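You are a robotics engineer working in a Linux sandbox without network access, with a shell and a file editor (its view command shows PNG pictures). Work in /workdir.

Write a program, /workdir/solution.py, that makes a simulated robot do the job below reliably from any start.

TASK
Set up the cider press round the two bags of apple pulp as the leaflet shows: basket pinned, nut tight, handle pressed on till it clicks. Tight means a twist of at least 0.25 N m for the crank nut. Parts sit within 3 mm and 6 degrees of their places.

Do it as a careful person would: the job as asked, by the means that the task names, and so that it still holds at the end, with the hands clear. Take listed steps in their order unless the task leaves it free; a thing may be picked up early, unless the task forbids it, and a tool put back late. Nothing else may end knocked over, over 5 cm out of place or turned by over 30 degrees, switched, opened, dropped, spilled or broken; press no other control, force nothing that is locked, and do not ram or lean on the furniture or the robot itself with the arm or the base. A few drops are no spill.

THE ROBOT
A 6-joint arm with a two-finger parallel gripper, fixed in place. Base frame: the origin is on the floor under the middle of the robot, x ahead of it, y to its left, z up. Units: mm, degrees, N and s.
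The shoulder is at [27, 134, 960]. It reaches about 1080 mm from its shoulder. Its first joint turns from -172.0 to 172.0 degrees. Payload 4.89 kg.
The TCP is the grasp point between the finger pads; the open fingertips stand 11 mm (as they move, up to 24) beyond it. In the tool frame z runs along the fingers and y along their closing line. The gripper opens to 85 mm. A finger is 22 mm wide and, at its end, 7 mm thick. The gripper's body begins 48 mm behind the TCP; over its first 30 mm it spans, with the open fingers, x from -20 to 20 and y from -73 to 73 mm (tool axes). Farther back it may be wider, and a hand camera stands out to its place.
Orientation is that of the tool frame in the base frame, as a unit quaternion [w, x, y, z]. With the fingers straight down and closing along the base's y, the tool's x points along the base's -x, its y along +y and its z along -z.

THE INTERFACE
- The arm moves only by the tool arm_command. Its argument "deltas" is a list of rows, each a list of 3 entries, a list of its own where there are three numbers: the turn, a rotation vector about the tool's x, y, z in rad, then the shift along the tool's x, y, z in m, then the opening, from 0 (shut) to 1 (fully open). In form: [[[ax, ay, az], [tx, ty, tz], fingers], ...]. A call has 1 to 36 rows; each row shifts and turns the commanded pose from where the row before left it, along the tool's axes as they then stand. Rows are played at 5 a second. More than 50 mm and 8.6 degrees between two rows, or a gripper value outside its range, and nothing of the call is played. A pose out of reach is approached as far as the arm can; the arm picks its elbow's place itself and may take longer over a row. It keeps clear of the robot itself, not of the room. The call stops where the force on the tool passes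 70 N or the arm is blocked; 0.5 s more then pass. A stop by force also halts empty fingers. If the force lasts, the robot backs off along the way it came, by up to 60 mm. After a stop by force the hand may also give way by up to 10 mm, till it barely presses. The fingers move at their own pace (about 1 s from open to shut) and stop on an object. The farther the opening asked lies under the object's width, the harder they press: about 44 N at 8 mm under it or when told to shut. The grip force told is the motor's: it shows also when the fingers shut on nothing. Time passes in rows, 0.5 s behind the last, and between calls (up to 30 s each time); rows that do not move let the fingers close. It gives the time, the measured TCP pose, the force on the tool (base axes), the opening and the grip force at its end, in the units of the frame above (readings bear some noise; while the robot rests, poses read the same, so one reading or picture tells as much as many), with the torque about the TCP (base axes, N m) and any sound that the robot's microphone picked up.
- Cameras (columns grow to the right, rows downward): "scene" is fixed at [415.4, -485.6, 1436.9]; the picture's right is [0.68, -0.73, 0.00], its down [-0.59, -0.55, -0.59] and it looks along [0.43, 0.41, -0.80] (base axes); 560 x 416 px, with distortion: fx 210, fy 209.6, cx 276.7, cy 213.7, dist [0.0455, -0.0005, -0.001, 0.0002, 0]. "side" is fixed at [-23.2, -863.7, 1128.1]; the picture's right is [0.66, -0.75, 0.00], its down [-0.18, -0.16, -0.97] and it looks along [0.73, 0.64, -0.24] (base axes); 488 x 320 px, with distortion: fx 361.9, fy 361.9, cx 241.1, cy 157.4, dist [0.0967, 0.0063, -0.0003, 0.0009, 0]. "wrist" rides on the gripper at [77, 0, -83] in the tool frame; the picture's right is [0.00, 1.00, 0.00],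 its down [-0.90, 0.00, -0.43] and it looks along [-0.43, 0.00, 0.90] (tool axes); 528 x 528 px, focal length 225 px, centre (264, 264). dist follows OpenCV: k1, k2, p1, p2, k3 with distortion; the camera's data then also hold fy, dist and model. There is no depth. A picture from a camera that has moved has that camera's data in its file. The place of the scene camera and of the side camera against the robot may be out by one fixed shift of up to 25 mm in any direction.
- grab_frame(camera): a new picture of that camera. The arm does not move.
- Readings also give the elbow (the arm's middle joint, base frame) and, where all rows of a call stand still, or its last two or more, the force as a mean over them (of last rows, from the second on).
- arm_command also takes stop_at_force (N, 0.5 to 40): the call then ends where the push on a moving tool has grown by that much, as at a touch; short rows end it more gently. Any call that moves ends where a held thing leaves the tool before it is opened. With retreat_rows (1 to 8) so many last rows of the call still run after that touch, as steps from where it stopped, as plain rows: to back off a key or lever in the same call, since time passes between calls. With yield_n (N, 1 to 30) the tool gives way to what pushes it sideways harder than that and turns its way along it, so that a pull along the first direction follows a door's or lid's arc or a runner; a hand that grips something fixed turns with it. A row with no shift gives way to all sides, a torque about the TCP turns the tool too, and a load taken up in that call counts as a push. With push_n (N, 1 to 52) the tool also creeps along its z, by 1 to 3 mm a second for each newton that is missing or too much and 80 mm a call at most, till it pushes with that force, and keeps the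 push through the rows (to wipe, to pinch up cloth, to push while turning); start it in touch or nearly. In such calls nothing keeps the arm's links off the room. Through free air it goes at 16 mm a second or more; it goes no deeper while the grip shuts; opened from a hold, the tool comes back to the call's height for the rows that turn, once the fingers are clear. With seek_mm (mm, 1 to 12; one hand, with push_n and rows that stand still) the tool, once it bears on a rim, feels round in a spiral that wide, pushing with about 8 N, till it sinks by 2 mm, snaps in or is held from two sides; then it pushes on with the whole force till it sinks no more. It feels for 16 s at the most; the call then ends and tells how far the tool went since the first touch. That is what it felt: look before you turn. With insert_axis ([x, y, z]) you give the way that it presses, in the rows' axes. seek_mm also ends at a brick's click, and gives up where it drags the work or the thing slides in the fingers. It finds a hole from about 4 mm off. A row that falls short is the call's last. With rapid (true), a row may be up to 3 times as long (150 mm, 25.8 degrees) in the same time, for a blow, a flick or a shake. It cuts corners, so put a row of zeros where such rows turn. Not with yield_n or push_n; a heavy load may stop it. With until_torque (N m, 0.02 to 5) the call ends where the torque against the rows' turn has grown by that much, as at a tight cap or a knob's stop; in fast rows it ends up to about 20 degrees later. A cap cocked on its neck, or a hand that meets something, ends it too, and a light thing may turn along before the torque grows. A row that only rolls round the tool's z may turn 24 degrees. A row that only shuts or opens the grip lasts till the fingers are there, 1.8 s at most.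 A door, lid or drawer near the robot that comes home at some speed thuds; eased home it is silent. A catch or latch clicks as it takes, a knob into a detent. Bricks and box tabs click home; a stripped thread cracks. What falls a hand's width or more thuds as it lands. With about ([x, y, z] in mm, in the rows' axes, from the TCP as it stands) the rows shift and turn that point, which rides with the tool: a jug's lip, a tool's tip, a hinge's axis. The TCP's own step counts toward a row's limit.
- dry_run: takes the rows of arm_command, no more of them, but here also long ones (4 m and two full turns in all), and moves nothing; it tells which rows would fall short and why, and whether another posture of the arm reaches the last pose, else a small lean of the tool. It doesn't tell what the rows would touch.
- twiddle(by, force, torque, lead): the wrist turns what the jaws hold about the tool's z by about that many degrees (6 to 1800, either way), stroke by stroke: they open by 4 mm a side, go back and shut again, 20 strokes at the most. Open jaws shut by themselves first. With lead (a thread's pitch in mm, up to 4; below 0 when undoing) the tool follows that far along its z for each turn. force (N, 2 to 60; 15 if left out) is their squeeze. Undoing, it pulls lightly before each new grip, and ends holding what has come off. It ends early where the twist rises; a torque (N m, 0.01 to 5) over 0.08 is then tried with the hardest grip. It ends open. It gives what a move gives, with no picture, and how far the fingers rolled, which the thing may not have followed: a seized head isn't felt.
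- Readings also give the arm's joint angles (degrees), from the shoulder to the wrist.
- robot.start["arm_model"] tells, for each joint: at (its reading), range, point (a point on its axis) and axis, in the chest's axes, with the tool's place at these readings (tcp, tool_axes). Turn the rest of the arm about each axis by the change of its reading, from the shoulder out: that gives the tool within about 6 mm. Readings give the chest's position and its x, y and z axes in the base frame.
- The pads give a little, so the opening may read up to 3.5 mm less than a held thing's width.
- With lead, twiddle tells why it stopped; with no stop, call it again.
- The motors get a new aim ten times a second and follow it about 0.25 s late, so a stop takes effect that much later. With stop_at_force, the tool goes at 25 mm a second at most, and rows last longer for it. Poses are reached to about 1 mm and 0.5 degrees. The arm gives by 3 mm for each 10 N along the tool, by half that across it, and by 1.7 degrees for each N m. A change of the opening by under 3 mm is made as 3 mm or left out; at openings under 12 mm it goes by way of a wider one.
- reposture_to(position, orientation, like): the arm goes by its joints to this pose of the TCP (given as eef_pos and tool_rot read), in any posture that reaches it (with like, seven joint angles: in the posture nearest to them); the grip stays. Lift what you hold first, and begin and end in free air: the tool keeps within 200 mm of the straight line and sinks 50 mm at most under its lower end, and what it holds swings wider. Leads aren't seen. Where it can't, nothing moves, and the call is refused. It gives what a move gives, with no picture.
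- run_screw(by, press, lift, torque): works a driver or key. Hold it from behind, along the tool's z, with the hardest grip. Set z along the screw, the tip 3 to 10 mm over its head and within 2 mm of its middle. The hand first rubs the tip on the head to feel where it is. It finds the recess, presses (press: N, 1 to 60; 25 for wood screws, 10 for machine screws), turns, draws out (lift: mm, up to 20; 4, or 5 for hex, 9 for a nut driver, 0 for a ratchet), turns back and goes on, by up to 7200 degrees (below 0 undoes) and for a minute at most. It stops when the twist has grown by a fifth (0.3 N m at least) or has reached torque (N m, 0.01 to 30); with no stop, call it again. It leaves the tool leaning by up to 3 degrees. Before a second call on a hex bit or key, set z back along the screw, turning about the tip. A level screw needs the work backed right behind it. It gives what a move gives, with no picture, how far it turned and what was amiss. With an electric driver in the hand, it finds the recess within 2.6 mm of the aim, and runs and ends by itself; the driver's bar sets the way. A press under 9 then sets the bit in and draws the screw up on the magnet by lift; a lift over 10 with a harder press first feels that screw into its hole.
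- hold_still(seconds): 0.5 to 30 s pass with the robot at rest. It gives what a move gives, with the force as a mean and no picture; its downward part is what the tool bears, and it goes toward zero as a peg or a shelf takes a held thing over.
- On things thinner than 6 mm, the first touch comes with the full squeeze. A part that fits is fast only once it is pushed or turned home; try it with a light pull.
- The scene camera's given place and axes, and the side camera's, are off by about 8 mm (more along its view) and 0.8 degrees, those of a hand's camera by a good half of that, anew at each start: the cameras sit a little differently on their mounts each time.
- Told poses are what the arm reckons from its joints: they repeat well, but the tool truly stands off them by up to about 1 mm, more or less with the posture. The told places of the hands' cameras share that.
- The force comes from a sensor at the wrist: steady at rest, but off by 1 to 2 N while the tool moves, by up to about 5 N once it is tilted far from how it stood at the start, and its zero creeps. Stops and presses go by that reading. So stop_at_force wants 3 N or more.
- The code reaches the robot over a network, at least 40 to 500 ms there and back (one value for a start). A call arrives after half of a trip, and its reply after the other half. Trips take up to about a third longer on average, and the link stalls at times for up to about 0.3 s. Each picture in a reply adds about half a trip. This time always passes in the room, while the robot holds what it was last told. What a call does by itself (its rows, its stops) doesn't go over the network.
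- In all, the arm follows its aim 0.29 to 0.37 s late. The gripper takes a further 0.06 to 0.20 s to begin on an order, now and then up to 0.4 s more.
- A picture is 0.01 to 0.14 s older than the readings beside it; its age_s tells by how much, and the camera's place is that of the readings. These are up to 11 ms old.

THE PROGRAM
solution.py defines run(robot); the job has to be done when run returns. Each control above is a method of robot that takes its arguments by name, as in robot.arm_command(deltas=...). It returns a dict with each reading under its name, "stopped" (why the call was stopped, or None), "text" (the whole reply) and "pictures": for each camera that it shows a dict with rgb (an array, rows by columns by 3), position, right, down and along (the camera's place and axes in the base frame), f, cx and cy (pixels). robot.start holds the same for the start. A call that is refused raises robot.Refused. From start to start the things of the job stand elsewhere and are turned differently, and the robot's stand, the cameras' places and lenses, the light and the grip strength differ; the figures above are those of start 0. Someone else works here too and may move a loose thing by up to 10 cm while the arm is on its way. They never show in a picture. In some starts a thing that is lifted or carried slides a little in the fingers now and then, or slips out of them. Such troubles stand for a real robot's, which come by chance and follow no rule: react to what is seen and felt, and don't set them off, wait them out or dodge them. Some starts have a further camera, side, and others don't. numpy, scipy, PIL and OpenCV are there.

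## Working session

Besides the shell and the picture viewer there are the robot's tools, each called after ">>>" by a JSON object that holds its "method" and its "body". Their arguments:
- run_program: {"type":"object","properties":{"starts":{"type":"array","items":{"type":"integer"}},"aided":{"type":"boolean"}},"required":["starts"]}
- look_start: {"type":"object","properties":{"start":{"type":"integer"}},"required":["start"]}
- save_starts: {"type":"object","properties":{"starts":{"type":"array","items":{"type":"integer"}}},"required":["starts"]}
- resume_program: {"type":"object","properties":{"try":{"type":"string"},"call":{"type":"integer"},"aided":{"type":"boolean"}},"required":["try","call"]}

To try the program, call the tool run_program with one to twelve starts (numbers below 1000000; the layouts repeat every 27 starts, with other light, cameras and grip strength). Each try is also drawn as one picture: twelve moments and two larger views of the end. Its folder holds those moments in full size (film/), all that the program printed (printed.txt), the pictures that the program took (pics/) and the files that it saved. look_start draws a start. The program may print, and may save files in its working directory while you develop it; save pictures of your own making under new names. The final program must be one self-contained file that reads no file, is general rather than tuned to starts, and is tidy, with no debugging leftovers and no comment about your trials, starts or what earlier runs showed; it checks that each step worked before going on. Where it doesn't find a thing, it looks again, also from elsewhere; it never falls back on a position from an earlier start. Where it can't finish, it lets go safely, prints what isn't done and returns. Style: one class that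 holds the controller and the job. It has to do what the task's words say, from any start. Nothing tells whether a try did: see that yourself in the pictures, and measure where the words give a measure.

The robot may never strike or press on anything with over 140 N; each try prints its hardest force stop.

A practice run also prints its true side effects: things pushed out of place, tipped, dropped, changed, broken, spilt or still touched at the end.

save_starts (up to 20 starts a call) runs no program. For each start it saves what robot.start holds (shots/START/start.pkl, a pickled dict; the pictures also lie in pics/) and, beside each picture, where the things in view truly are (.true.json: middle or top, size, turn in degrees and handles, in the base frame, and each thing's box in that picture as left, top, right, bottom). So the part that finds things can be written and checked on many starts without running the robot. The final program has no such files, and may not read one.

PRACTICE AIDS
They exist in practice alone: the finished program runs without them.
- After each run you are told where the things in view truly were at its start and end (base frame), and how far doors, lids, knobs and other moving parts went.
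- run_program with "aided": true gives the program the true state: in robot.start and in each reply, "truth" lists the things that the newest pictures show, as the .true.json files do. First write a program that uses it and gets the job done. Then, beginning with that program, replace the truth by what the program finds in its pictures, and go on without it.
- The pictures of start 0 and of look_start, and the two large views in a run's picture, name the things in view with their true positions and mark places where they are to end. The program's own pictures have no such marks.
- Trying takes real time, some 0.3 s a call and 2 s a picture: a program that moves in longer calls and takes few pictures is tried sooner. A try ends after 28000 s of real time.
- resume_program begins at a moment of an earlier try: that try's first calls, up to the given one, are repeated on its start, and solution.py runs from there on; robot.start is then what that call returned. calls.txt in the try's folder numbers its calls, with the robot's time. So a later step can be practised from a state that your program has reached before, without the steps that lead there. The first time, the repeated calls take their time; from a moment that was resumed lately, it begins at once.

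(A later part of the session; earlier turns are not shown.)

```bash
cd /workdir; cat > tmp/lay.py <<'E'
import json, numpy as np, glob
for s in range(30):
    th={}
    for f in glob.glob(f'shots/{s}/pics/*.true.json'):
        for t in json.load(open(f))['things']:
            th[(t['name'],tuple(t['centre']))]=t
    pan=[t for t in th.values() if t['name']=='press pan'][0]
    print('start',s,'pan',pan['centre'],pan['yaw'],pan['size'],pan['foot_top_z'],len(th))
    for k in sorted(th):
        t=th[k]
        if t is pan: continue
        c=np.array(t['centre'])
        if s<4 or t['name'] in('basket pin','crank handle') or t['tilt']>1: print('    ',t['name'],t['centre'],t['size'],t['yaw'],t['tilt'],'r=%.0f'%np.hypot(c[0],c[1]), {a:b for a,b in t.items() if a not in('name','centre','size','yaw','tilt','foot_top_z','box')})
E
python3 tmp/lay.py
```

```text
start 0 pan [787.0, -200.0, 820.0] -90.0 [187.0, 214.0, 171.0] [735.0, 906.0] 15
     apple pulp bag [630.0, -417.0, 761.0] [113.0, 54.0, 52.0] 109.0 0 r=756 {}
     apple pulp bag [789.0, -32.0, 761.0] [113.0, 54.0, 52.0] -83.0 0 r=790 {}
     basket pin [638.0, -122.0, 743.0] [15.0, 15.0, 39.0] 89.0 90 r=650 {}
     basket pin [699.0, 224.0, 743.0] [15.0, 15.0, 39.0] 65.0 90 r=734 {}
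     black basket half [941.0, 35.0, 770.0] [181.0, 79.0, 70.0] -86.0 0 r=942 {}
     crank handle [965.0, -284.0, 746.0] [23.0, 23.0, 38.0] 57.0 85 r=1006 {}
     crank nut [762.0, -508.0, 750.0] [98.0, 40.0, 31.0] -180.0 0 r=916 {}
     drain grid [859.0, -389.0, 746.0] [117.0, 117.0, 22.0] -81.0 0 r=943 {}
     press block [709.0, -611.0, 747.0] [24.0, 84.0, 24.0] -10.0 0 r=936 {}
     press block [844.0, -682.0, 747.0] [24.0, 84.0, 24.0] 65.0 0 r=1085 {}
     pressing board [612.0, -233.0, 750.0] [116.0, 56.0, 30.0] 107.0 0 r=655 {}
     pressing board [733.0, -386.0, 750.0] [116.0, 56.0, 30.0] 73.0 0 r=828 {}
     red basket half [663.0, 24.0, 770.0] [181.0, 79.0, 70.0] 113.0 0 r=663 {}
     thrust plate [887.0, 264.0, 745.0] [84.0, 84.0, 20.0] 100.0 0 r=925 {}
start 1 pan [605.0, 460.0, 820.0] -44.0 [187.0, 214.0, 171.0] [735.0, 906.0] 15
     apple pulp bag [441.0, 548.0, 761.0] [113.0, 54.0, 52.0] 30.0 0 r=703 {}
     apple pulp bag [792.0, 94.0, 761.0] [113.0, 54.0, 52.0] -169.0 0 r=798 {}
     basket pin [325.0, 497.0, 743.0] [15.0, 15.0, 39.0] 116.0 90 r=594 {}
     basket pin [387.0, 358.0, 743.0] [15.0, 15.0, 39.0] 96.0 90 r=527 {}
     black basket half [516.0, 731.0, 770.0] [181.0, 79.0, 70.0] 125.0 0 r=895 {}
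     crank handle [570.0, 156.0, 746.0] [23.0, 23.0, 38.0] -156.0 85 r=591 {}
     crank nut [920.0, 457.0, 750.0] [98.0, 40.0, 31.0] 146.0 0 r=1027 {}
     drain grid [821.0, 376.0, 746.0] [117.0, 117.0, 22.0] 58.0 0 r=903 {}
     press block [521.0, 291.0, 747.0] [24.0, 84.0, 24.0] -96.0 0 r=597 {}
     press block [724.0, 170.0, 747.0] [24.0, 84.0, 24.0] -29.0 0 r=744 {}
     pressing board [614.0, 215.0, 750.0] [116.0, 56.0, 30.0] -50.0 0 r=651 {}
     pressing board [682.0, 291.0, 750.0] [116.0, 56.0, 30.0] 131.0 0 r=741 {}
     red basket half [223.0, 577.0, 770.0] [181.0, 79.0, 70.0] 88.0 0 r=619 {}
     thrust plate [374.0, 842.0, 745.0] [84.0, 84.0, 20.0] -17.0 0 r=921 {}
start 2 pan [450.0, -521.0, 820.0] -135.0 [187.0, 214.0, 171.0] [735.0, 906.0] 15
     apple pulp bag [28.0, -722.0, 761.0] [113.0, 54.0, 52.0] -12.0 0 r=723 {}
     apple pulp bag [589.0, -366.0, 761.0] [113.0, 54.0, 52.0] -147.0 0 r=693 {}
     basket pin [634.0, -282.0, 743.0] [15.0, 15.0, 39.0] 60.0 90 r=694 {}
     basket pin [752.0, -458.0, 743.0] [15.0, 15.0, 39.0] 35.0 90 r=880 {}
     black basket half [656.0, -433.0, 770.0] [181.0, 79.0, 70.0] -135.0 0 r=786 {}
     crank handle [268.0, -753.0, 746.0] [23.0, 23.0, 38.0] 81.0 85 r=799 {}
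     crank nut [312.0, -867.0, 750.0] [98.0, 40.0, 31.0] -125.0 0 r=921 {}
     drain grid [425.0, -745.0, 746.0] [117.0, 117.0, 22.0] 40.0 0 r=858 {}
     press block [133.0, -652.0, 747.0] [24.0, 84.0, 24.0] -139.0 0 r=665 {}
     press block [174.0, -771.0, 747.0] [24.0, 84.0, 24.0] 49.0 0 r=790 {}
     pressing board [187.0, -561.0, 750.0] [116.0, 56.0, 30.0] -112.0 0 r=591 {}
     pressing board [265.0, -641.0, 750.0] [116.0, 56.0, 30.0] 31.0 0 r=694 {}
     red basket half [492.0, -265.0, 770.0] [181.0, 79.0, 70.0] 63.0 0 r=559 {}
     thrust plate [824.0, -355.0, 745.0] [84.0, 84.0, 20.0] 34.0 0 r=897 {}
start 3 pan [749.0, -182.0, 820.0] -96.0 [187.0, 214.0, 171.0] [735.0, 906.0] 15
     apple pulp bag [689.0, 1.0, 761.0] [113.0, 54.0, 52.0] -90.0 0 r=689 {}
     apple pulp bag [742.0, -680.0, 761.0] [113.0, 54.0, 52.0] 106.0 0 r=1006 {}
     basket pin [691.0, 138.0, 743.0] [15.0, 15.0, 39.0] 149.0 90 r=705 {}
     basket pin [817.0, 30.0, 743.0] [15.0, 15.0, 39.0] 17.0 90 r=818 {}
     black basket half [852.0, 207.0, 770.0] [181.0, 79.0, 70.0] 102.0 0 r=877 {}
     crank handle [552.0, -253.0, 746.0] [23.0, 23.0, 38.0] 27.0 85 r=607 {}
     crank nut [762.0, -489.0, 750.0] [98.0, 40.0, 31.0] 178.0 0 r=905 {}
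     drain grid [849.0, -376.0, 746.0] [117.0, 117.0, 22.0] -173.0 0 r=929 {}
     press block [601.0, -477.0, 747.0] [24.0, 84.0, 24.0] 126.0 0 r=767 {}
     press block [896.0, -558.0, 747.0] [24.0, 84.0, 24.0] 168.0 0 r=1056 {}
     pressing board [520.0, -350.0, 750.0] [116.0, 56.0, 30.0] 78.0 0 r=627 {}
     pressing board [692.0, -342.0, 750.0] [116.0, 56.0, 30.0] 178.0 0 r=772 {}
     red basket half [528.0, -63.0, 770.0] [181.0, 79.0, 70.0] 116.0 0 r=532 {}
     thrust plate [567.0, 270.0, 745.0] [84.0, 84.0, 20.0] -163.0 0 r=628 {}
start 4 pan [513.0, 582.0, 820.0] -46.0 [187.0, 214.0, 171.0] [735.0, 906.0] 15
     basket pin [256.0, 794.0, 743.0] [15.0, 15.0, 39.0] -32.0 90 r=834 {}
     basket pin [301.0, 843.0, 743.0] [15.0, 15.0, 39.0] 154.0 90 r=895 {}
     crank handle [640.0, 675.0, 746.0] [23.0, 23.0, 38.0] -139.0 85 r=930 {}
start 5 pan [532.0, -657.0, 820.0] -141.0 [187.0, 214.0, 171.0] [735.0, 906.0] 15
     basket pin [724.0, -289.0, 743.0] [15.0, 15.0, 39.0] 142.0 90 r=780 {}
     basket pin [757.0, -191.0, 743.0] [15.0, 15.0, 39.0] 76.0 90 r=781 {}
     crank handle [352.0, -567.0, 746.0] [23.0, 23.0, 38.0] 88.0 85 r=667 {}
start 6 pan [451.0, -592.0, 820.0] -135.0 [187.0, 214.0, 171.0] [735.0, 906.0] 15
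     basket pin [543.0, -163.0, 743.0] [15.0, 15.0, 39.0] -96.0 90 r=567 {}
     basket pin [580.0, -323.0, 743.0] [15.0, 15.0, 39.0] 92.0 90 r=664 {}
     crank handle [281.0, -427.0, 746.0] [23.0, 23.0, 38.0] -109.0 85 r=511 {}
start 7 pan [728.0, 530.0, 820.0] 41.0 [187.0, 214.0, 171.0] [735.0, 906.0] 15
     basket pin [326.0, 545.0, 743.0] [15.0, 15.0, 39.0] 68.0 90 r=635 {}
     basket pin [529.0, 372.0, 743.0] [15.0, 15.0, 39.0] 56.0 90 r=647 {}
     crank handle [555.0, 328.0, 746.0] [23.0, 23.0, 38.0] -135.0 85 r=645 {}
start 8 pan [784.0, -202.0, 820.0] -90.0 [187.0, 214.0, 171.0] [735.0, 906.0] 15
     basket pin [606.0, 240.0, 743.0] [15.0, 15.0, 39.0] 79.0 90 r=652 {}
     basket pin [815.0, 131.0, 743.0] [15.0, 15.0, 39.0] -175.0 90 r=825 {}
     crank handle [655.0, -429.0, 746.0] [23.0, 23.0, 38.0] -101.0 85 r=783 {}
start 9 pan [687.0, -50.0, 820.0] -90.0 [187.0, 214.0, 171.0] [735.0, 906.0] 15
     basket pin [510.0, 353.0, 743.0] [15.0, 15.0, 39.0] 46.0 90 r=620 {}
     basket pin [852.0, -18.0, 743.0] [15.0, 15.0, 39.0] -64.0 90 r=852 {}
     crank handle [544.0, 69.0, 746.0] [23.0, 23.0, 38.0] -63.0 85 r=548 {}
start 10 pan [415.0, -556.0, 820.0] -135.0 [187.0, 214.0, 171.0] [735.0, 906.0] 15
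     basket pin [588.0, -306.0, 743.0] [15.0, 15.0, 39.0] 122.0 90 r=663 {}
     basket pin [629.0, -341.0, 743.0] [15.0, 15.0, 39.0] 153.0 90 r=715 {}
     crank handle [304.0, -848.0, 746.0] [23.0, 23.0, 38.0] 163.0 85 r=901 {}
start 11 pan [446.0, -562.0, 820.0] -138.0 [187.0, 214.0, 171.0] [735.0, 906.0] 15
     basket pin [349.0, -395.0, 743.0] [15.0, 15.0, 39.0] -154.0 90 r=527 {}
     basket pin [638.0, -126.0, 743.0] [15.0, 15.0, 39.0] -32.0 90 r=650 {}
     crank handle [201.0, -565.0, 746.0] [23.0, 23.0, 38.0] 145.0 85 r=600 {}
start 12 pan [789.0, 157.0, 820.0] -89.0 [187.0, 214.0, 171.0] [735.0, 906.0] 15
     basket pin [636.0, 545.0, 743.0] [15.0, 15.0, 39.0] -95.0 90 r=838 {}
     basket pin [729.0, 585.0, 743.0] [15.0, 15.0, 39.0] -177.0 90 r=935 {}
     crank handle [603.0, -212.0, 746.0] [23.0, 23.0, 38.0] -99.0 85 r=639 {}
start 13 pan [648.0, 494.0, 820.0] -44.0 [187.0, 214.0, 171.0] [735.0, 906.0] 15
     basket pin [401.0, 429.0, 743.0] [15.0, 15.0, 39.0] 177.0 90 r=587 {}
     basket pin [588.0, 803.0, 743.0] [15.0, 15.0, 39.0] 27.0 90 r=995 {}
     crank handle [659.0, 205.0, 746.0] [23.0, 23.0, 38.0] 68.0 85 r=690 {}
start 14 pan [775.0, -239.0, 820.0] 76.0 [187.0, 214.0, 171.0] [735.0, 906.0] 15
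     basket pin [582.0, 216.0, 743.0] [15.0, 15.0, 39.0] 165.0 90 r=621 {}
     basket pin [780.0, 10.0, 743.0] [15.0, 15.0, 39.0] -67.0 90 r=780 {}
     crank handle [805.0, -66.0, 746.0] [23.0, 23.0, 38.0] 0.0 85 r=808 {}
start 15 pan [471.0, -611.0, 820.0] -138.0 [187.0, 214.0, 171.0] [735.0, 906.0] 15
     basket pin [424.0, -355.0, 743.0] [15.0, 15.0, 39.0] 103.0 90 r=553 {}
     basket pin [537.0, -489.0, 743.0] [15.0, 15.0, 39.0] 43.0 90 r=726 {}
     crank handle [282.0, -553.0, 746.0] [23.0, 23.0, 38.0] -67.0 85 r=621 {}
start 16 pan [737.0, -100.0, 820.0] -90.0 [187.0, 214.0, 171.0] [735.0, 906.0] 15
     basket pin [555.0, 15.0, 743.0] [15.0, 15.0, 39.0] -22.0 90 r=555 {}
     basket pin [761.0, 18.0, 743.0] [15.0, 15.0, 39.0] -86.0 90 r=761 {}
     crank handle [701.0, 114.0, 746.0] [23.0, 23.0, 38.0] -80.0 85 r=710 {}
start 17 pan [822.0, -45.0, 820.0] -90.0 [187.0, 214.0, 171.0] [735.0, 906.0] 15
     basket pin [639.0, 204.0, 743.0] [15.0, 15.0, 39.0] 157.0 90 r=671 {}
     basket pin [643.0, 122.0, 743.0] [15.0, 15.0, 39.0] 117.0 90 r=654 {}
     crank handle [620.0, -197.0, 746.0] [23.0, 23.0, 38.0] -105.0 85 r=651 {}
start 18 pan [580.0, 499.0, 820.0] -48.0 [187.0, 214.0, 171.0] [735.0, 906.0] 15
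     basket pin [123.0, 723.0, 743.0] [15.0, 15.0, 39.0] 17.0 90 r=733 {}
     basket pin [285.0, 645.0, 743.0] [15.0, 15.0, 39.0] 158.0 90 r=705 {}
     crank handle [397.0, 381.0, 746.0] [23.0, 23.0, 38.0] -5.0 85 r=550 {}
start 19 pan [907.0, -206.0, 820.0] -94.0 [187.0, 214.0, 171.0] [735.0, 906.0] 15
     basket pin [642.0, 1.0, 743.0] [15.0, 15.0, 39.0] 23.0 90 r=642 {}
     basket pin [750.0, -171.0, 743.0] [15.0, 15.0, 39.0] 104.0 90 r=769 {}
     crank handle [739.0, -433.0, 746.0] [23.0, 23.0, 38.0] -138.0 85 r=857 {}
start 20 pan [675.0, -54.0, 820.0] -87.0 [187.0, 214.0, 171.0] [735.0, 906.0] 15
     basket pin [494.0, -36.0, 743.0] [15.0, 15.0, 39.0] -52.0 90 r=495 {}
     basket pin [536.0, 38.0, 743.0] [15.0, 15.0, 39.0] -168.0 90 r=537 {}
     crank handle [779.0, -334.0, 746.0] [23.0, 23.0, 38.0] 22.0 85 r=848 {}
start 21 pan [583.0, 521.0, 820.0] -44.0 [187.0, 214.0, 171.0] [735.0, 906.0] 15
     basket pin [176.0, 710.0, 743.0] [15.0, 15.0, 39.0] -23.0 90 r=731 {}
     basket pin [307.0, 536.0, 743.0] [15.0, 15.0, 39.0] -167.0 90 r=618 {}
     crank handle [467.0, 375.0, 746.0] [23.0, 23.0, 38.0] -26.0 85 r=599 {}
start 22 pan [687.0, -200.0, 820.0] -90.0 [187.0, 214.0, 171.0] [735.0, 906.0] 15
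     basket pin [508.0, 248.0, 743.0] [15.0, 15.0, 39.0] -119.0 90 r=565 {}
     basket pin [751.0, 182.0, 743.0] [15.0, 15.0, 39.0] -154.0 90 r=773 {}
     crank handle [855.0, -140.0, 746.0] [23.0, 23.0, 38.0] -45.0 85 r=866 {}
start 23 pan [663.0, -97.0, 820.0] -135.0 [187.0, 214.0, 171.0] [735.0, 906.0] 15
     basket pin [692.0, 74.0, 743.0] [15.0, 15.0, 39.0] 33.0 90 r=696 {}
     basket pin [875.0, 67.0, 743.0] [15.0, 15.0, 39.0] 138.0 90 r=878 {}
     crank handle [622.0, 105.0, 746.0] [23.0, 23.0, 38.0] -100.0 85 r=631 {}
start 24 pan [434.0, -576.0, 820.0] -128.0 [187.0, 214.0, 171.0] [735.0, 906.0] 15
     basket pin [587.0, -106.0, 743.0] [15.0, 15.0, 39.0] 134.0 90 r=596 {}
     basket pin [590.0, -323.0, 743.0] [15.0, 15.0, 39.0] 157.0 90 r=673 {}
     crank handle [242.0, -472.0, 746.0] [23.0, 23.0, 38.0] -136.0 85 r=530 {}
start 25 pan [435.0, -523.0, 820.0] -134.0 [187.0, 214.0, 171.0] [735.0, 906.0] 15
     basket pin [691.0, -291.0, 743.0] [15.0, 15.0, 39.0] 24.0 90 r=750 {}
     basket pin [859.0, -367.0, 743.0] [15.0, 15.0, 39.0] 64.0 90 r=934 {}
     crank handle [346.0, -388.0, 746.0] [23.0, 23.0, 38.0] -129.0 85 r=520 {}
start 26 pan [787.0, -50.0, 820.0] -90.0 [187.0, 214.0, 171.0] [735.0, 906.0] 15
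     basket pin [622.0, 383.0, 743.0] [15.0, 15.0, 39.0] -133.0 90 r=730 {}
     basket pin [723.0, 204.0, 743.0] [15.0, 15.0, 39.0] 44.0 90 r=751 {}
     crank handle [576.0, -448.0, 746.0] [23.0, 23.0, 38.0] -114.0 85 r=730 {}
start 27 pan [787.0, -200.0, 820.0] -90.0 [187.0, 214.0, 171.0] [735.0, 906.0] 15
     basket pin [638.0, -122.0, 743.0] [15.0, 15.0, 39.0] 89.0 90 r=650 {}
     basket pin [699.0, 224.0, 743.0] [15.0, 15.0, 39.0] 65.0 90 r=734 {}
     crank handle [965.0, -284.0, 746.0] [23.0, 23.0, 38.0] 57.0 85 r=1006 {}
start 28 pan [605.0, 460.0, 820.0] -44.0 [187.0, 214.0, 171.0] [735.0, 906.0] 15
     basket pin [325.0, 497.0, 743.0] [15.0, 15.0, 39.0] 115.0 90 r=594 {}
     basket pin [387.0, 358.0, 743.0] [15.0, 15.0, 39.0] 96.0 90 r=527 {}
     crank handle [570.0, 155.0, 746.0] [23.0, 23.0, 38.0] -156.0 85 r=591 {}
start 29 pan [450.0, -521.0, 820.0] -135.0 [187.0, 214.0, 171.0] [735.0, 906.0] 15
     basket pin [634.0, -282.0, 743.0] [15.0, 15.0, 39.0] 60.0 90 r=694 {}
     basket pin [752.0, -458.0, 743.0] [15.0, 15.0, 39.0] 35.0 90 r=880 {}
     crank handle [268.0, -753.0, 746.0] [23.0, 23.0, 38.0] 81.0 85 r=799 {}
```

```bash
cd /workdir; cat > tmp/up.py <<'E'
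import cv2,sys
im=cv2.imread(sys.argv[1]); x0,y0,x1,y1=map(int,sys.argv[2:6]); k=float(sys.argv[6])
cv2.imwrite(sys.argv[7] if len(sys.argv)>7 else 'tmp/up.png',cv2.resize(im[y0:y1,x0:x1],None,fx=k,fy=k,interpolation=cv2.INTER_CUBIC))
E
python3 tmp/up.py shots/0/pics/000_side.png 120 80 488 290 4
cat > tmp/tri.py <<'E'
import json,numpy as np,cv2
def ray(c,u,v):
    K=np.array([[c['f'],0,c['cx']],[0,c.get('fy',c['f']),c['cy']],[0,0,1]])
    x,y=cv2.undistortPoints(np.array([[[u,v]]],float),K,np.array(c.get('dist',[0]*5),float))[0,0]
    d=x*np.array(c['right'])+y*np.array(c['down'])+np.array(c['along']); return np.array(c['position']),d/np.linalg.norm(d)
def tri(rs):
    A=sum(np.eye(3)-np.outer(d,d) for p,d in rs); b=sum((np.eye(3)-np.outer(d,d))@p for p,d in rs); return np.linalg.solve(A,b)
if __name__=='__main__':
    a=json.load(open('shots/0/pics/000_scene.json'));b=json.load(open('shots/0/pics/000_side.json'))
    print(tri([ray(a,332,103),ray(b,283,97)]),tri([ray(a,435,152),ray(b,392,104)]),tri([ray(a,393,215),ray(b,365,194)]))
E
python3 tmp/tri.py
```

```text
[1182.03895127  -48.24900955 1013.80257969] [1149.59519667 -463.19672337 1011.95308179] [1075.50266365 -459.38337559  746.13201199]
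```

View /workdir/tmp/up.png

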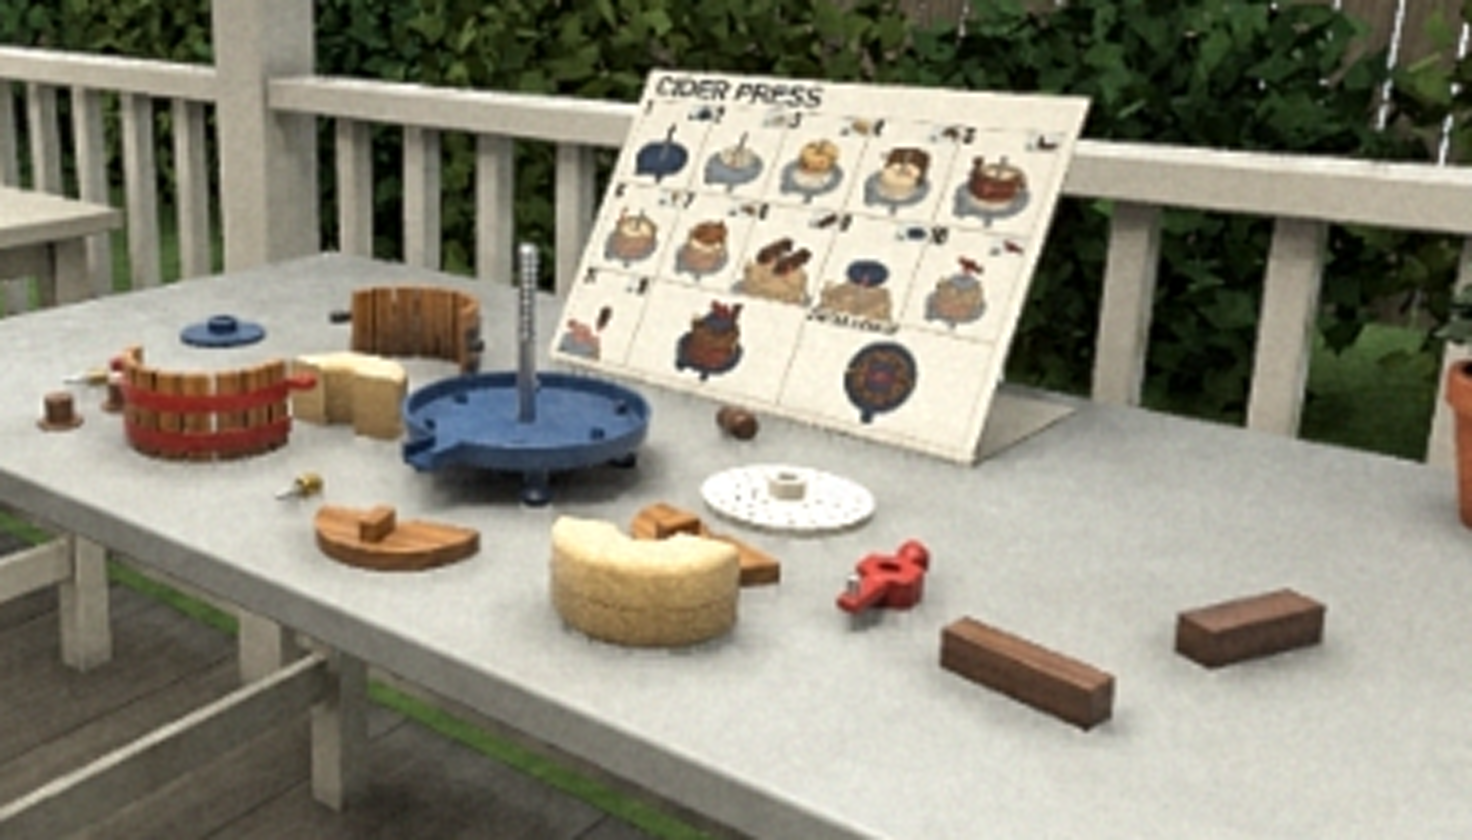

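```bash
cd /workdir; mkdir -p dev; cat > dev/base.py <<'E'
import numpy as np, cv2, json, pickle
from scipy.spatial.transform import Rotation as Rot

def unit(v):
    v=np.asarray(v,float); return v/np.linalg.norm(v)
def rz(a): return Rot.from_euler('z',a,degrees=True).as_matrix()
def down(yaw):
    return rz(yaw)@np.diag([-1.,1,-1])
CAM=np.array([77.,0,-83]); CAMR=np.array([[0,1,0],[-.9018,0,-.432],[-.432,0,.9018]]).T

class Dev:
    def __init__(s,robot):
        s.r=robot; s.take(robot.start); s.open=1.0; s.shots=[]
    def take(s,o):
        s.o=o; s.p=np.array(o['eef_pos'],float); q=o['tool_rot']; s.R=Rot.from_quat([q[1],q[2],q[3],q[0]]).as_matrix(); return o
    def rows(s,way,step=45,ang=8,op=None):
        p,R=s.p,s.R; rows=[]
        for (p1,R1) in way:
            p1=np.array(p1,float)
            w=Rot.from_matrix(R.T@R1).as_rotvec()
            n=int(max(1,np.ceil(np.linalg.norm(p1-p)/step),np.ceil(np.degrees(np.linalg.norm(w))/ang)))
            d=(p1-p)/n
            for i in range(n):
                rows.append([list(w/n),list(R.T@d/1000),s.open])
                R=R@Rot.from_rotvec(w/n).as_matrix(); p=p+d
        return rows
    def go(s,p,R=None,step=45,ang=8,**k):
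        R=s.R if R is None else R
        for it in range(4):
            rows=s.rows([(p,R)],step,ang)
            s.take(s.r.arm_command(deltas=rows[:36],**k))
            if len(rows)<=36 or s.o['stopped']: break
        e=Rot.from_matrix(s.R.T@R).magnitude()
        print('go',np.round(p,1),'err',np.round(s.p-p,1),round(np.degrees(e),2),s.o['stopped'],s.o['contact_force'],s.o['joint angles'],'t',s.o['time'],list(s.o.get('pictures',{})))
        return s.o
    def grip(s,mm,n=1):
        s.open=float(np.clip(mm/85,0,1))
        s.take(s.r.arm_command(deltas=[[[0,0,0],[0,0,0],s.open]]*n))
        print('grip',mm,s.o['opening'],s.o['finger_force'],s.o['contact_force'],s.o['wrist_torque'])
    def snap(s,tag='',cam='wrist'):
        o=s.r.grab_frame(camera=cam)
        pic=dict(o['pictures'][cam]); pic['tag']=tag; pic['p']=s.p.copy(); pic['R']=s.R.copy(); pic['truth']=o.get('truth')
        s.shots.append(pic); return pic
    def camlook(s,target,dist,yaw,elev):
        along=rz(yaw)@np.array([np.cos(np.radians(elev)),0,-np.sin(np.radians(elev))])
        right=rz(yaw)@np.array([0,1.,0]); dn=np.cross(along,right)
        dn=-dn if False else dn
        C=np.array([right,np.cross(along,right),along]).T
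        R=C@CAMR.T; U,_,V=np.linalg.svd(R); R=U@V
        return np.array(target)-along*dist-R@CAM,R
    def save(s):
        pickle.dump(s.shots,open('shots.pkl','wb'))
E
cat > dev/e1.py <<'E'
def run(robot):
    d=Dev(robot)
    print(robot.start['truth'])
    c=np.array([993,-110,875.]); up=np.array([.42,0,.9])
    p,R=d.camlook(c,330,0,35); print(p,R)
    d.go(p+[0,0,30],R); print(d.o['text']); d.snap('leaf')
    for v in (80,-20,-90):
      for y in (130,0,-130):
        p,R=d.camlook(c+up*(v+30)+[0,y,0],170,0,35)
        p[2]=max(p[2],950)
        d.go(p,R); d.snap('leaf')
    d.save()
E
cat dev/base.py dev/e1.py > solution.py; python3 -c "
exec(open('dev/base.py').read())
print(np.linalg.det(CAMR))
d=Dev.__new__(Dev); print(d.camlook([993,-110,875],170,0,35))"
```

```text
0.99986724
(array([ 961.57481116, -110.        ,  938.00366045]), array([[-0.87118274,  0.        ,  0.49095888],
       [ 0.        ,  1.        ,  0.        ],
       [-0.49095888,  0.        , -0.87118274]]))
```

>>> {"method": "run_program", "body": {"starts": [20], "aided": true}}

```text
start 20: the program ran to its end; ended at 19 s after 20 calls; force stops 0; side effects: none; picture: runs/004_start20/film.png
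truly, at the start (base frame, mm): press pan middle [675.0, -54.0, 820.0], turned -87.0 degrees; drain grid middle [760.0, -232.0, 746.0], turned -90.0 degrees; apple pulp bag middle [675.0, 170.0, 761.0], turned 89.0 degrees; apple pulp bag middle [526.0, -393.0, 761.0], turned -61.0 degrees; black basket half middle [782.0, 178.0, 770.0], turned -82.0 degrees; red basket half middle [514.0, 177.0, 770.0], turned 3.0 degrees; basket pin middle [494.0, -36.0, 743.0], turned -52.0 degrees; basket pin middle [536.0, 38.0, 743.0], turned -168.0 degrees; pressing board middle [528.0, -236.0, 750.0], turned -177.0 degrees; pressing board middle [635.0, -245.0, 750.0], turned 92.0 degrees; press block middle [801.0, -409.0, 747.0], turned 76.0 degrees; press block middle [682.0, -465.0, 747.0], turned 167.0 degrees; thrust plate middle [793.0, 375.0, 745.0], turned -78.0 degrees; crank nut middle [798.0, -485.0, 750.0], turned -160.0 degrees; crank handle middle [779.0, -334.0, 746.0], turned 22.0 degrees
truly, at the end (base frame, mm): press pan middle [675.0, -54.0, 820.0], turned -87.0 degrees; drain grid middle [760.0, -232.0, 746.0], turned -90.0 degrees; apple pulp bag middle [675.0, 170.0, 761.0], turned 89.0 degrees; apple pulp bag middle [526.0, -393.0, 761.0], turned -61.0 degrees; black basket half middle [782.0, 178.0, 770.0], turned -82.0 degrees; red basket half middle [514.0, 177.0, 770.0], turned 3.0 degrees; basket pin middle [494.0, -36.0, 743.0], turned -52.0 degrees; basket pin middle [536.0, 38.0, 743.0], turned -168.0 degrees; pressing board middle [528.0, -236.0, 750.0], turned -177.0 degrees; pressing board middle [635.0, -245.0, 750.0], turned 92.0 degrees; press block middle [801.0, -409.0, 747.0], turned 76.0 degrees; press block middle [682.0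, -465.0, 747.0], turned 167.0 degrees; thrust plate middle [793.0, 375.0, 745.0], turned -78.0 degrees; crank nut middle [798.0, -485.0, 750.0], turned -160.0 degrees; crank handle middle [779.0, -334.0, 746.0], turned 22.0 degrees; leaflet middle [978.0, -83.0, 868.0], turned -83.0 degrees
 76.0, 'tilt': 0, 'foot_top_z': [735.0, 759.0]}, {'name': 'press block', 'centre': [682.0, -465.0, 747.0], 'size': [24.0, 84.0, 24.0], 'yaw': 167.0, 'tilt': 0, 'foot_top_z': [735.0, 759.0]}, {'name': 'thrust plate', 'centre': [793.0, 375.0, 745.0], 'size': [84.0, 84.0, 20.0], 'yaw': -78.0, 'tilt': 0, 'foot_top_z': [735.0, 755.0]}, {'name': 'crank nut', 'centre': [798.0, -485.0, 750.0], 'size': [98.0, 40.0, 31.0], 'yaw': -160.0, 'tilt': 0, 'foot_top_z': [735.0, 766.0]}, {'name': 'crank handle', 'centre': [779.0, -334.0, 746.0], 'size': [23.0, 23.0, 38.0], 'yaw': 22.0, 'tilt': 85, 'foot_top_z': [733.0, 759.0]}]
[ 830.51048408 -110.         1029.77589027] [[-0.87118274  0.          0.49095888]
 [ 0.          1.          0.        ]
 [-0.49095888  0.         -0.87118274]]
go [ 830.5 -110.  1059.8] err [-0.   0.5 -0.1] 0.37 None [1.1, -1.2, 0.6] [-21.2, 25.8, 0.0, 81.6, 134.9, 80.0, -18.9] t 2.3 []
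time: 2.3
eef_pos: [830.5, -109.5, 1059.7]
tool_rot: [0.251, -0.001, 0.968, -0.001]
contact_force: [1.1, -1.2, 0.6]
wrist_torque: [0.12, 0.17, 0.05]
opening: 85.1
finger_force: 0.0
joint angles: [-21.2, 25.8, 0.0, 81.6, 134.9, 80.0, -18.9]
elbow: [235.0, -60.1, 1343.0]
joints allow a turn about the tool's z of: [190.0, -150.0]
chest position: [0.2, 0.0, 960.2]
chest axes: [[1.0, -0.0001, -0.0001], [0.0001, 1.0, 0.0], [0.0001, 0.0, 1.0]]
go [1007.8   20.  1037. ] err [-0.4 -0.5  1.8] 0.18 None [0.6, -0.7, 1.0] [-8.0, 52.8, 0.0, 39.6, 121.7, 86.1, -7.0] t 4.2 []
go [1007.8 -110.  1037. ] err [-0.1 -0.5 -1.1] 0.22 None [-0.1, -0.1, 0.2] [-16.8, 54.3, 0.0, 37.1, 120.0, 81.7, -14.6] t 5.8 []
go [1007.8 -240.  1037. ] err [ 0.   0.3 -0.3] 0.39 None [0.7, -1.0, -0.2] [-25.1, 61.3, 0.0, 23.2, 111.7, 77.9, -21.8] t 7.3 []
go [965.8  20.  950. ] err [-1.2 -0.2  0.7] 0.35 None [0.5, -0.5, -0.1] [-8.3, 48.3, 0.0, 61.1, 138.6, 86.0, -7.6] t 9.6 []
go [ 965.8 -110.   950. ] err [ 0.2 -0.4 -1.1] 0.51 None [-0.4, -0.7, -0.1] [-17.7, 49.7, 0.0, 58.3, 135.8, 81.3, -15.7] t 11.1 []
go [ 965.8 -240.   950. ] err [-0.5  0.   0.5] 0.22 None [-0.3, -1.9, 0.0] [-26.4, 53.5, 0.0, 50.8, 131.2, 77.2, -23.4] t 12.8 []
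go [936.4  20.  950. ] err [ 1.3  0.4 -0.3] 0.44 None [0.4, -1.3, 0.0] [-8.6, 44.5, 0.0, 68.3, 142.3, 86.0, -7.1] t 15.0 []
go [ 936.4 -110.   950. ] err [ 0.2  0.8 -0.5] 0.25 None [-0.1, -1.2, 0.3] [-18.3, 45.3, 0.0, 66.5, 139.7, 81.1, -16.0] t 17.4 []
go [ 936.4 -240.   950. ] err [ 0.3 -0.6  0.5] 0.12 None [0.2, -0.9, 0.8] [-27.3, 49.1, 0.0, 59.0, 134.8, 76.9, -24.4] t 19.0 []
```

```bash
cd /workdir; ls runs/004_start20 runs/004_start20/pics; cat > tmp/sheet.py <<'E'
import pickle,sys,numpy as np,cv2
sh=pickle.load(open(sys.argv[1]+'/shots.pkl','rb'))
idx=[int(a) for a in sys.argv[4].split(',')] if len(sys.argv)>4 else list(range(len(sh)))
cols=int(sys.argv[2]); k=float(sys.argv[3])
ims=[]
for i in idx:
    im=cv2.resize(sh[i]['rgb'][:,:,::-1],None,fx=k,fy=k,interpolation=cv2.INTER_CUBIC if k>1 else cv2.INTER_AREA)
    if len(sys.argv)>5: im=im[::-1,::-1]
    im=im.copy(); cv2.putText(im,f"{i} {sh[i].get('tag','')}",(5,18),0,0.55,(0,0,255),2); ims.append(im)
H=max(i.shape[0] for i in ims);W=max(i.shape[1] for i in ims)
ims=[cv2.copyMakeBorder(i,0,H-i.shape[0],0,W-i.shape[1],0) for i in ims]
while len(ims)%cols: ims.append(ims[0]*0)
cv2.imwrite('tmp/sheet.png',np.vstack([np.hstack(ims[i:i+cols]) for i in range(0,len(ims),cols)]))
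E
python3 tmp/sheet.py runs/004_start20 3 1.2 1,2,3,4,5,6,7,8,9 r
```

```text
runs/004_start20:
calls.txt
film
film.png
pics
printed.txt
shots.pkl
solution.py

runs/004_start20/pics:
000_scene.json
000_scene.png
000_side.json
000_side.png
000_wrist.json
000_wrist.png
002_wrist.json
002_wrist.png
004_wrist.json
004_wrist.png
007_wrist.json
007_wrist.png
009_wrist.json
009_wrist.png
011_wrist.json
011_wrist.png
014_wrist.json
014_wrist.png
016_wrist.json
016_wrist.png
018_wrist.json
018_wrist.png
021_wrist.json
021_wrist.png
023_wrist.json
023_wrist.png
```

View /workdir/tmp/sheet.png

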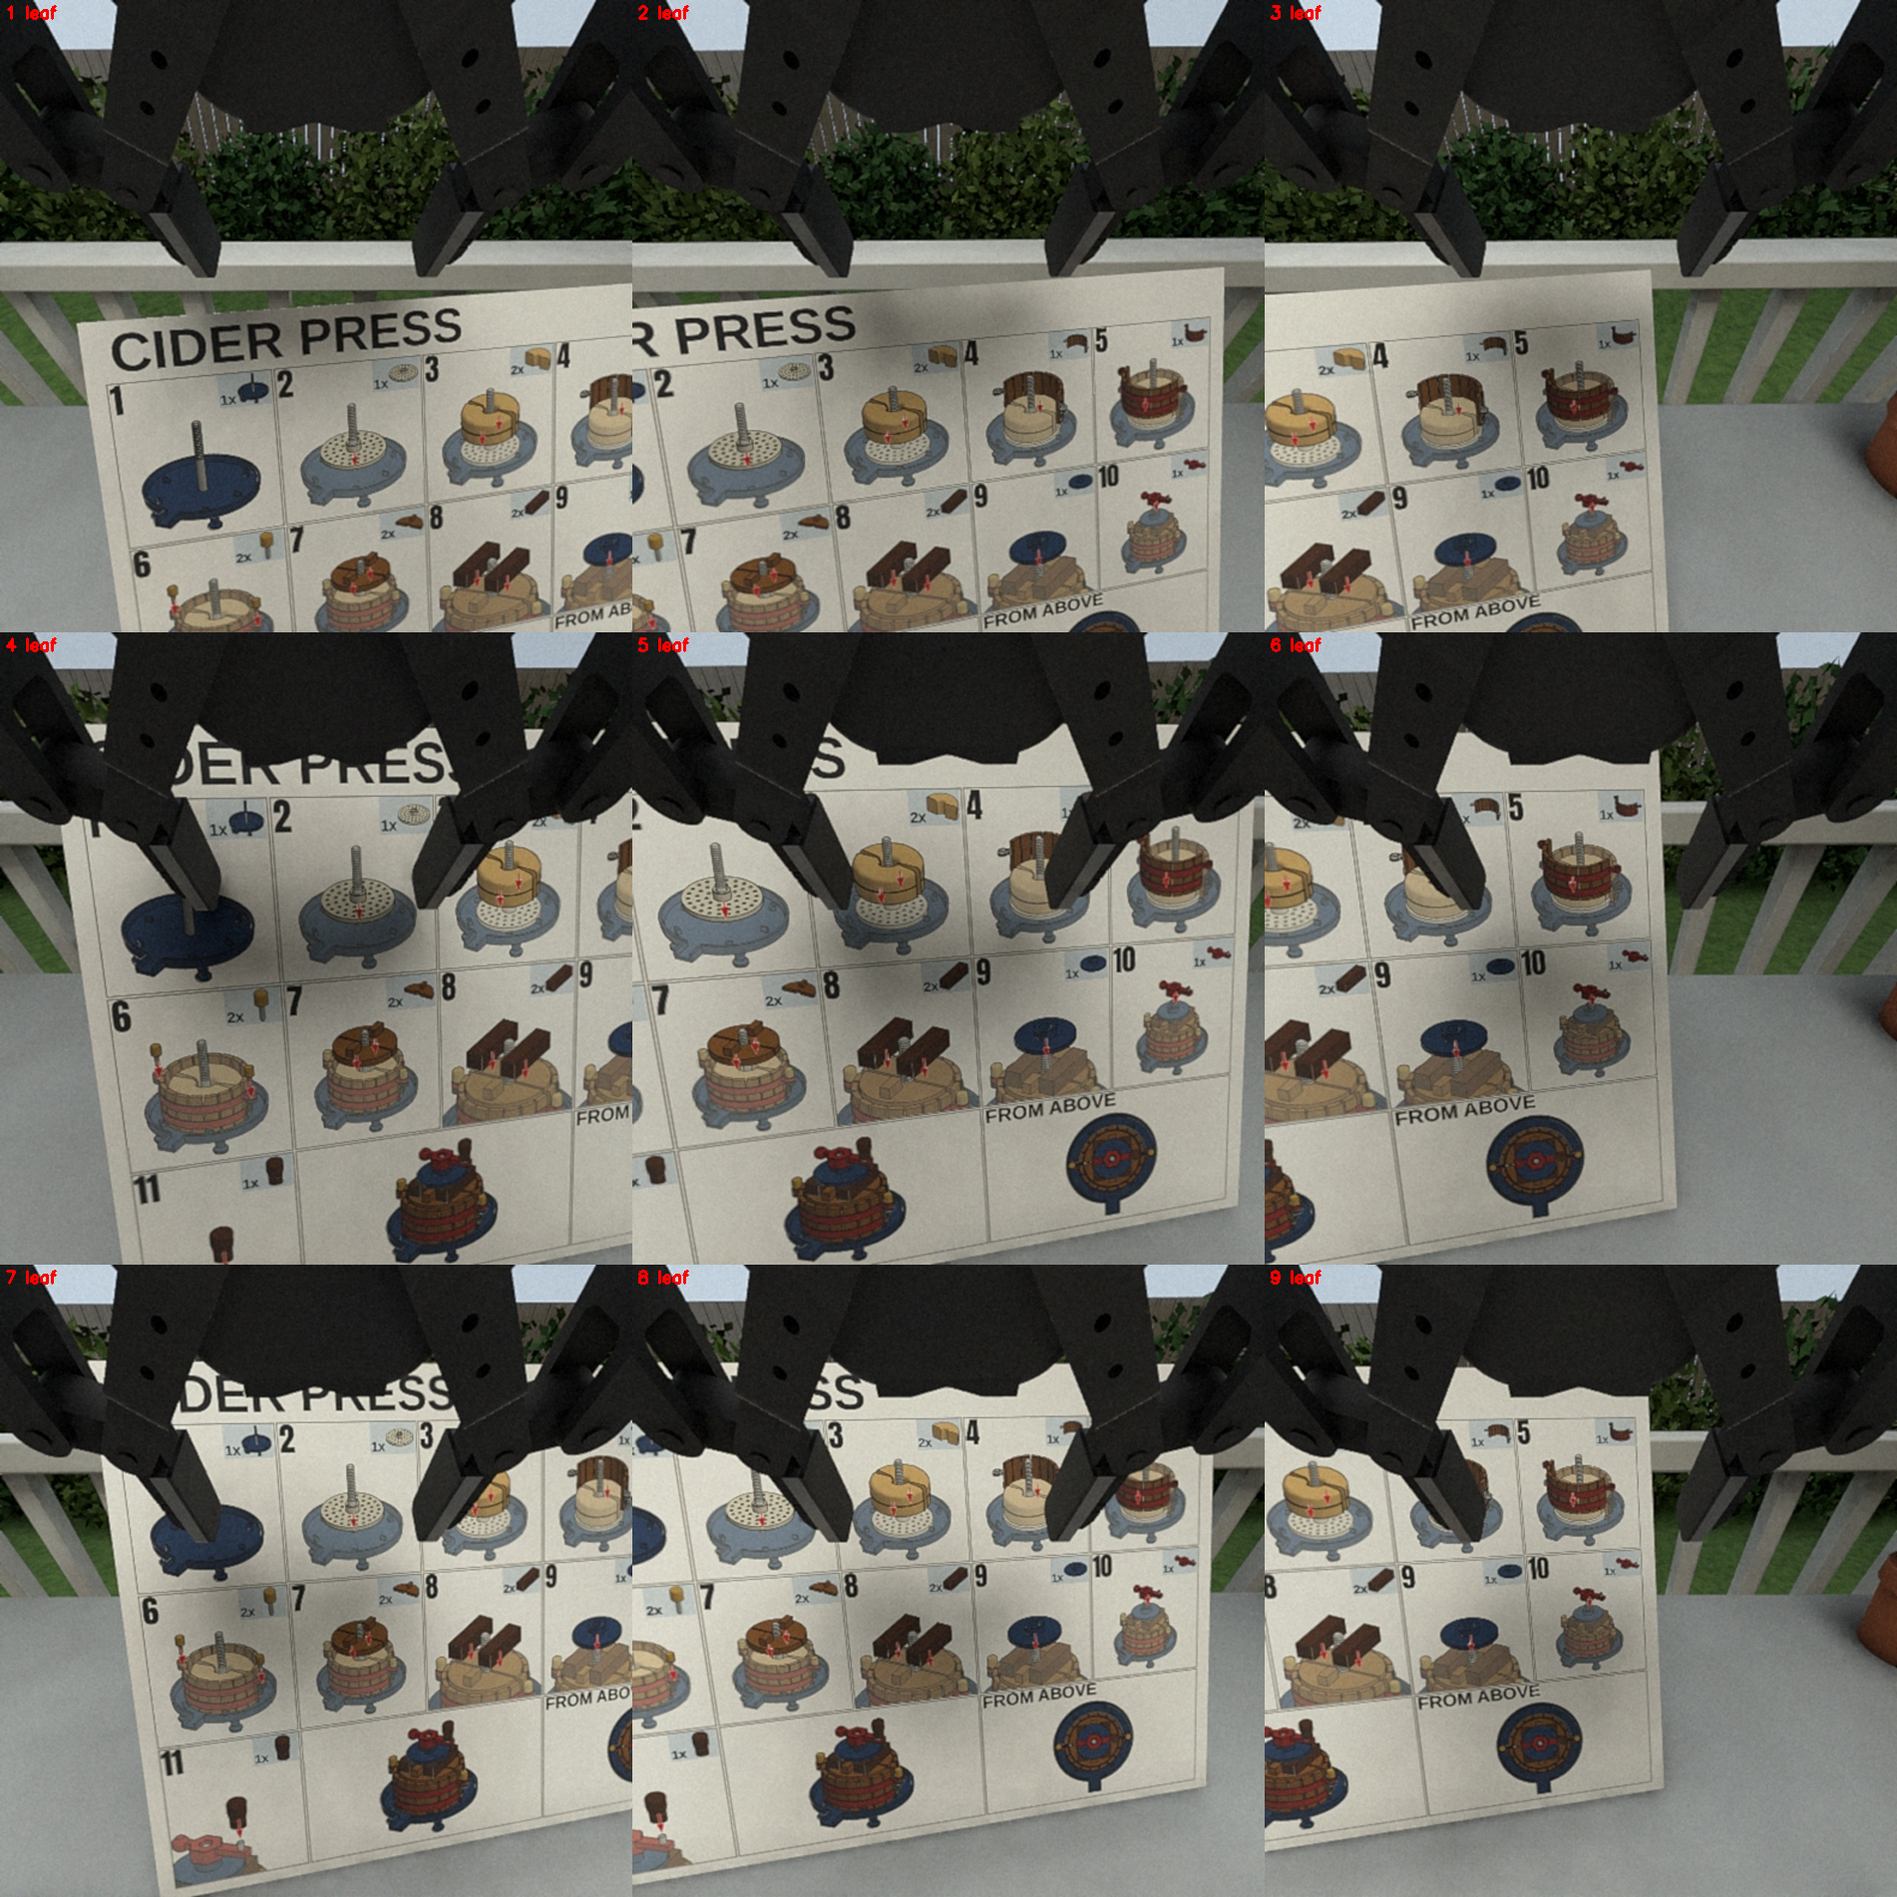

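View /workdir/runs/004_start20/film.png

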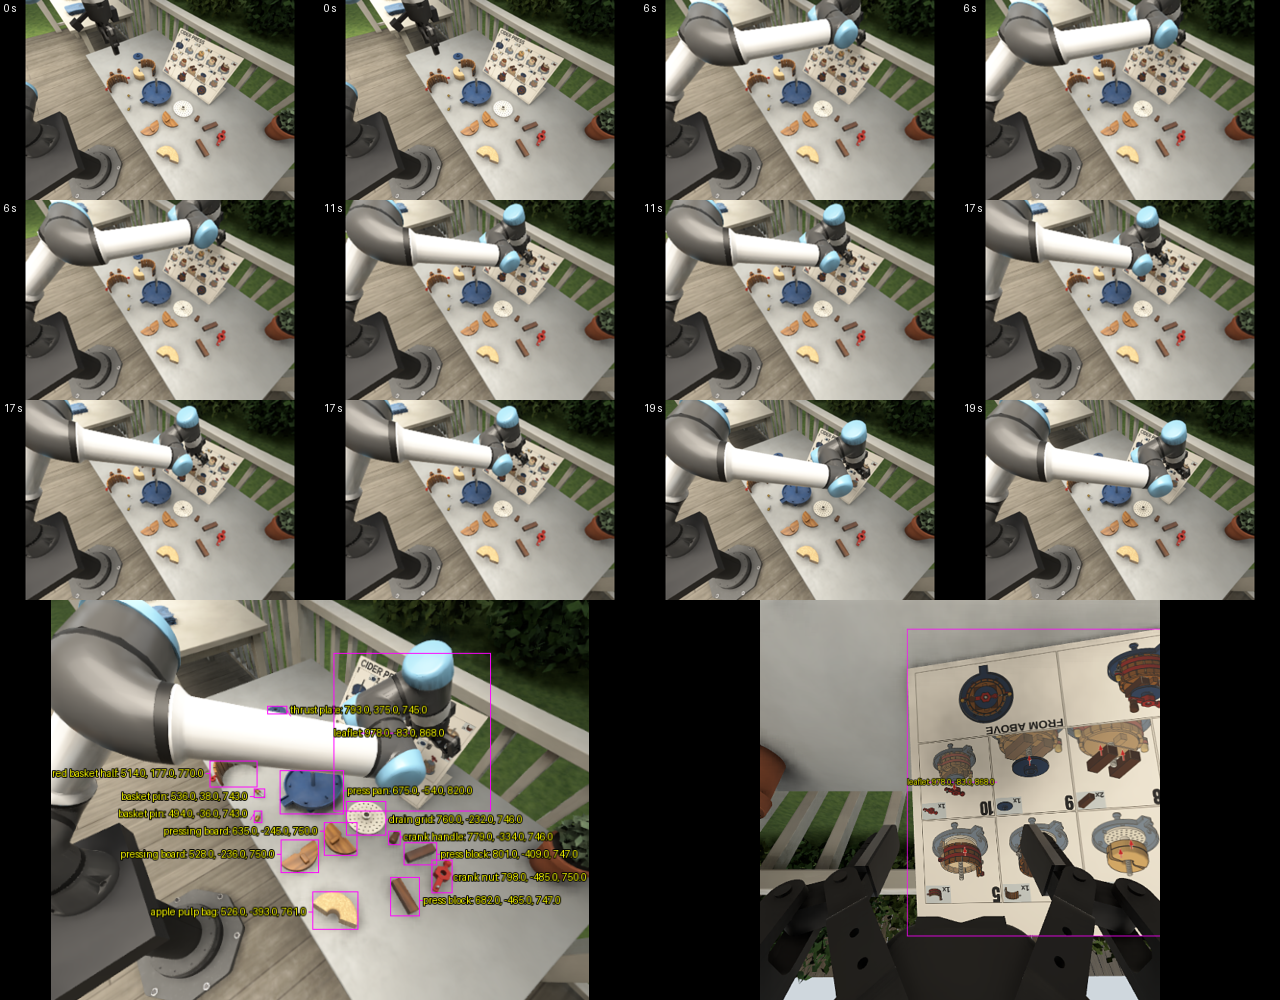

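```bash
cd /workdir; cat > dev/e2.py <<'E'
def run(robot):
    d=Dev(robot)
    c=np.array([978,-83,868.]); yaw=7
    up=rz(yaw)@np.array([.42,0,.9]); lf=rz(yaw)@np.array([0,1.,0])
    p,R=d.camlook(c,330,yaw,35); d.go(p+[0,0,30],R)
    for v,y in [(45,0),(45,-80),(45,-160),(-25,150),(-25,75),(-25,0),(-25,-80),(-25,-160),(-100,-120),(-100,40),(-100,160)]:
        p,R=d.camlook(c+up*(v+8)+lf*y,118,yaw,25)
        d.go(p,R,stop_at_force=None) if False else d.go(p,R)
        d.snap('leaf')
    d.save()
E
python3 -c "
exec(open('dev/base.py').read())
d=Dev.__new__(Dev)
c=np.array([978,-83,868.]); yaw=7
up=rz(yaw)@np.array([.42,0,.9]); lf=rz(yaw)@np.array([0,1.,0]); n=np.cross(lf,up)
for v,y in [(45,0),(-100,40)]:
    p,R=d.camlook(c+up*(v+8)+lf*y,118,yaw,25); print(p,R[:,2],p+R@CAM,(p+R[:,2]*11-c)@n)
"
python3 - <<'E'
import pickle,numpy as np,sys
sys.path.insert(0,'tmp')
from tri import *
sh=pickle.load(open('runs/004_start20/shots.pkl','rb'))
def r(i,x,y):
    col=(i-1)%3;row=(i-1)//3
    u=(x-col*634+.5)/1.2-.5;v=(y-row*634+.5)/1.2-.5
    return ray(sh[i],527-u,527-v)
print('TR',tri([r(2,1227,268),r(3,1655,270)]))
print('BR',tri([r(5,1240,1208),r(6,1681,1212),r(8,1209,1790),r(9,1668,1792)]))
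print('above',tri([r(5,1115,1162),r(6,1540,1164),r(8,1097,1746),r(9,1544,1747)]))
print('one',tri([r(1,117,402),r(7,132,1450)]))
print('six',tri([r(1,141,566),r(4,121,1020),r(7,150,1615)]))
print('eleven',tri([r(4,148,1192),r(7,172,1767)]))
print([ (t['name'],t['centre'],t['size']) for t in sh[5]['truth']])
E
```

```text
[1005.29478542  -79.64862176  950.3134169 ] [ 0.63004786  0.07736015 -0.77269341] [893.9469052  -93.32042234 965.56895489] 0.032312654504434435
[939.97395105 -47.3686187  819.8134169 ] [ 0.63004786  0.07736015 -0.77269341] [828.62607083 -61.04041929 835.06895489] 0.032312654504351834
TR [1056.01959277 -285.31741896  996.83216179]
BR [ 906.08145102 -304.95421404  738.56107584]
above [ 919.065208   -213.10974397  780.06009596]
one [985.22674467 116.49181424 960.44156617]
six [940.18319689 109.38666365 886.33872999]
eleven [897.14676652 102.04159164 809.71861537]
[('press pan', [675.0, -54.0, 820.0], [187.0, 214.0, 171.0]), ('drain grid', [760.0, -232.0, 746.0], [117.0, 117.0, 22.0]), ('apple pulp bag', [675.0, 170.0, 761.0], [113.0, 54.0, 52.0]), ('apple pulp bag', [526.0, -393.0, 761.0], [113.0, 54.0, 52.0]), ('black basket half', [782.0, 178.0, 770.0], [181.0, 79.0, 70.0]), ('red basket half', [514.0, 177.0, 770.0], [181.0, 79.0, 70.0]), ('basket pin', [494.0, -36.0, 743.0], [15.0, 15.0, 39.0]), ('basket pin', [536.0, 38.0, 743.0], [15.0, 15.0, 39.0]), ('pressing board', [528.0, -236.0, 750.0], [116.0, 56.0, 30.0]), ('pressing board', [635.0, -245.0, 750.0], [116.0, 56.0, 30.0]), ('press block', [801.0, -409.0, 747.0], [24.0, 84.0, 24.0]), ('press block', [682.0, -465.0, 747.0], [24.0, 84.0, 24.0]), ('thrust plate', [793.0, 375.0, 745.0], [84.0, 84.0, 20.0]), ('crank nut', [798.0, -485.0, 750.0], [98.0, 40.0, 31.0]), ('crank handle', [779.0, -334.0, 746.0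], [23.0, 23.0, 38.0]), ('leaflet', [978.0, -83.0, 868.0], [420.0, 193.0, 265.0])]
```

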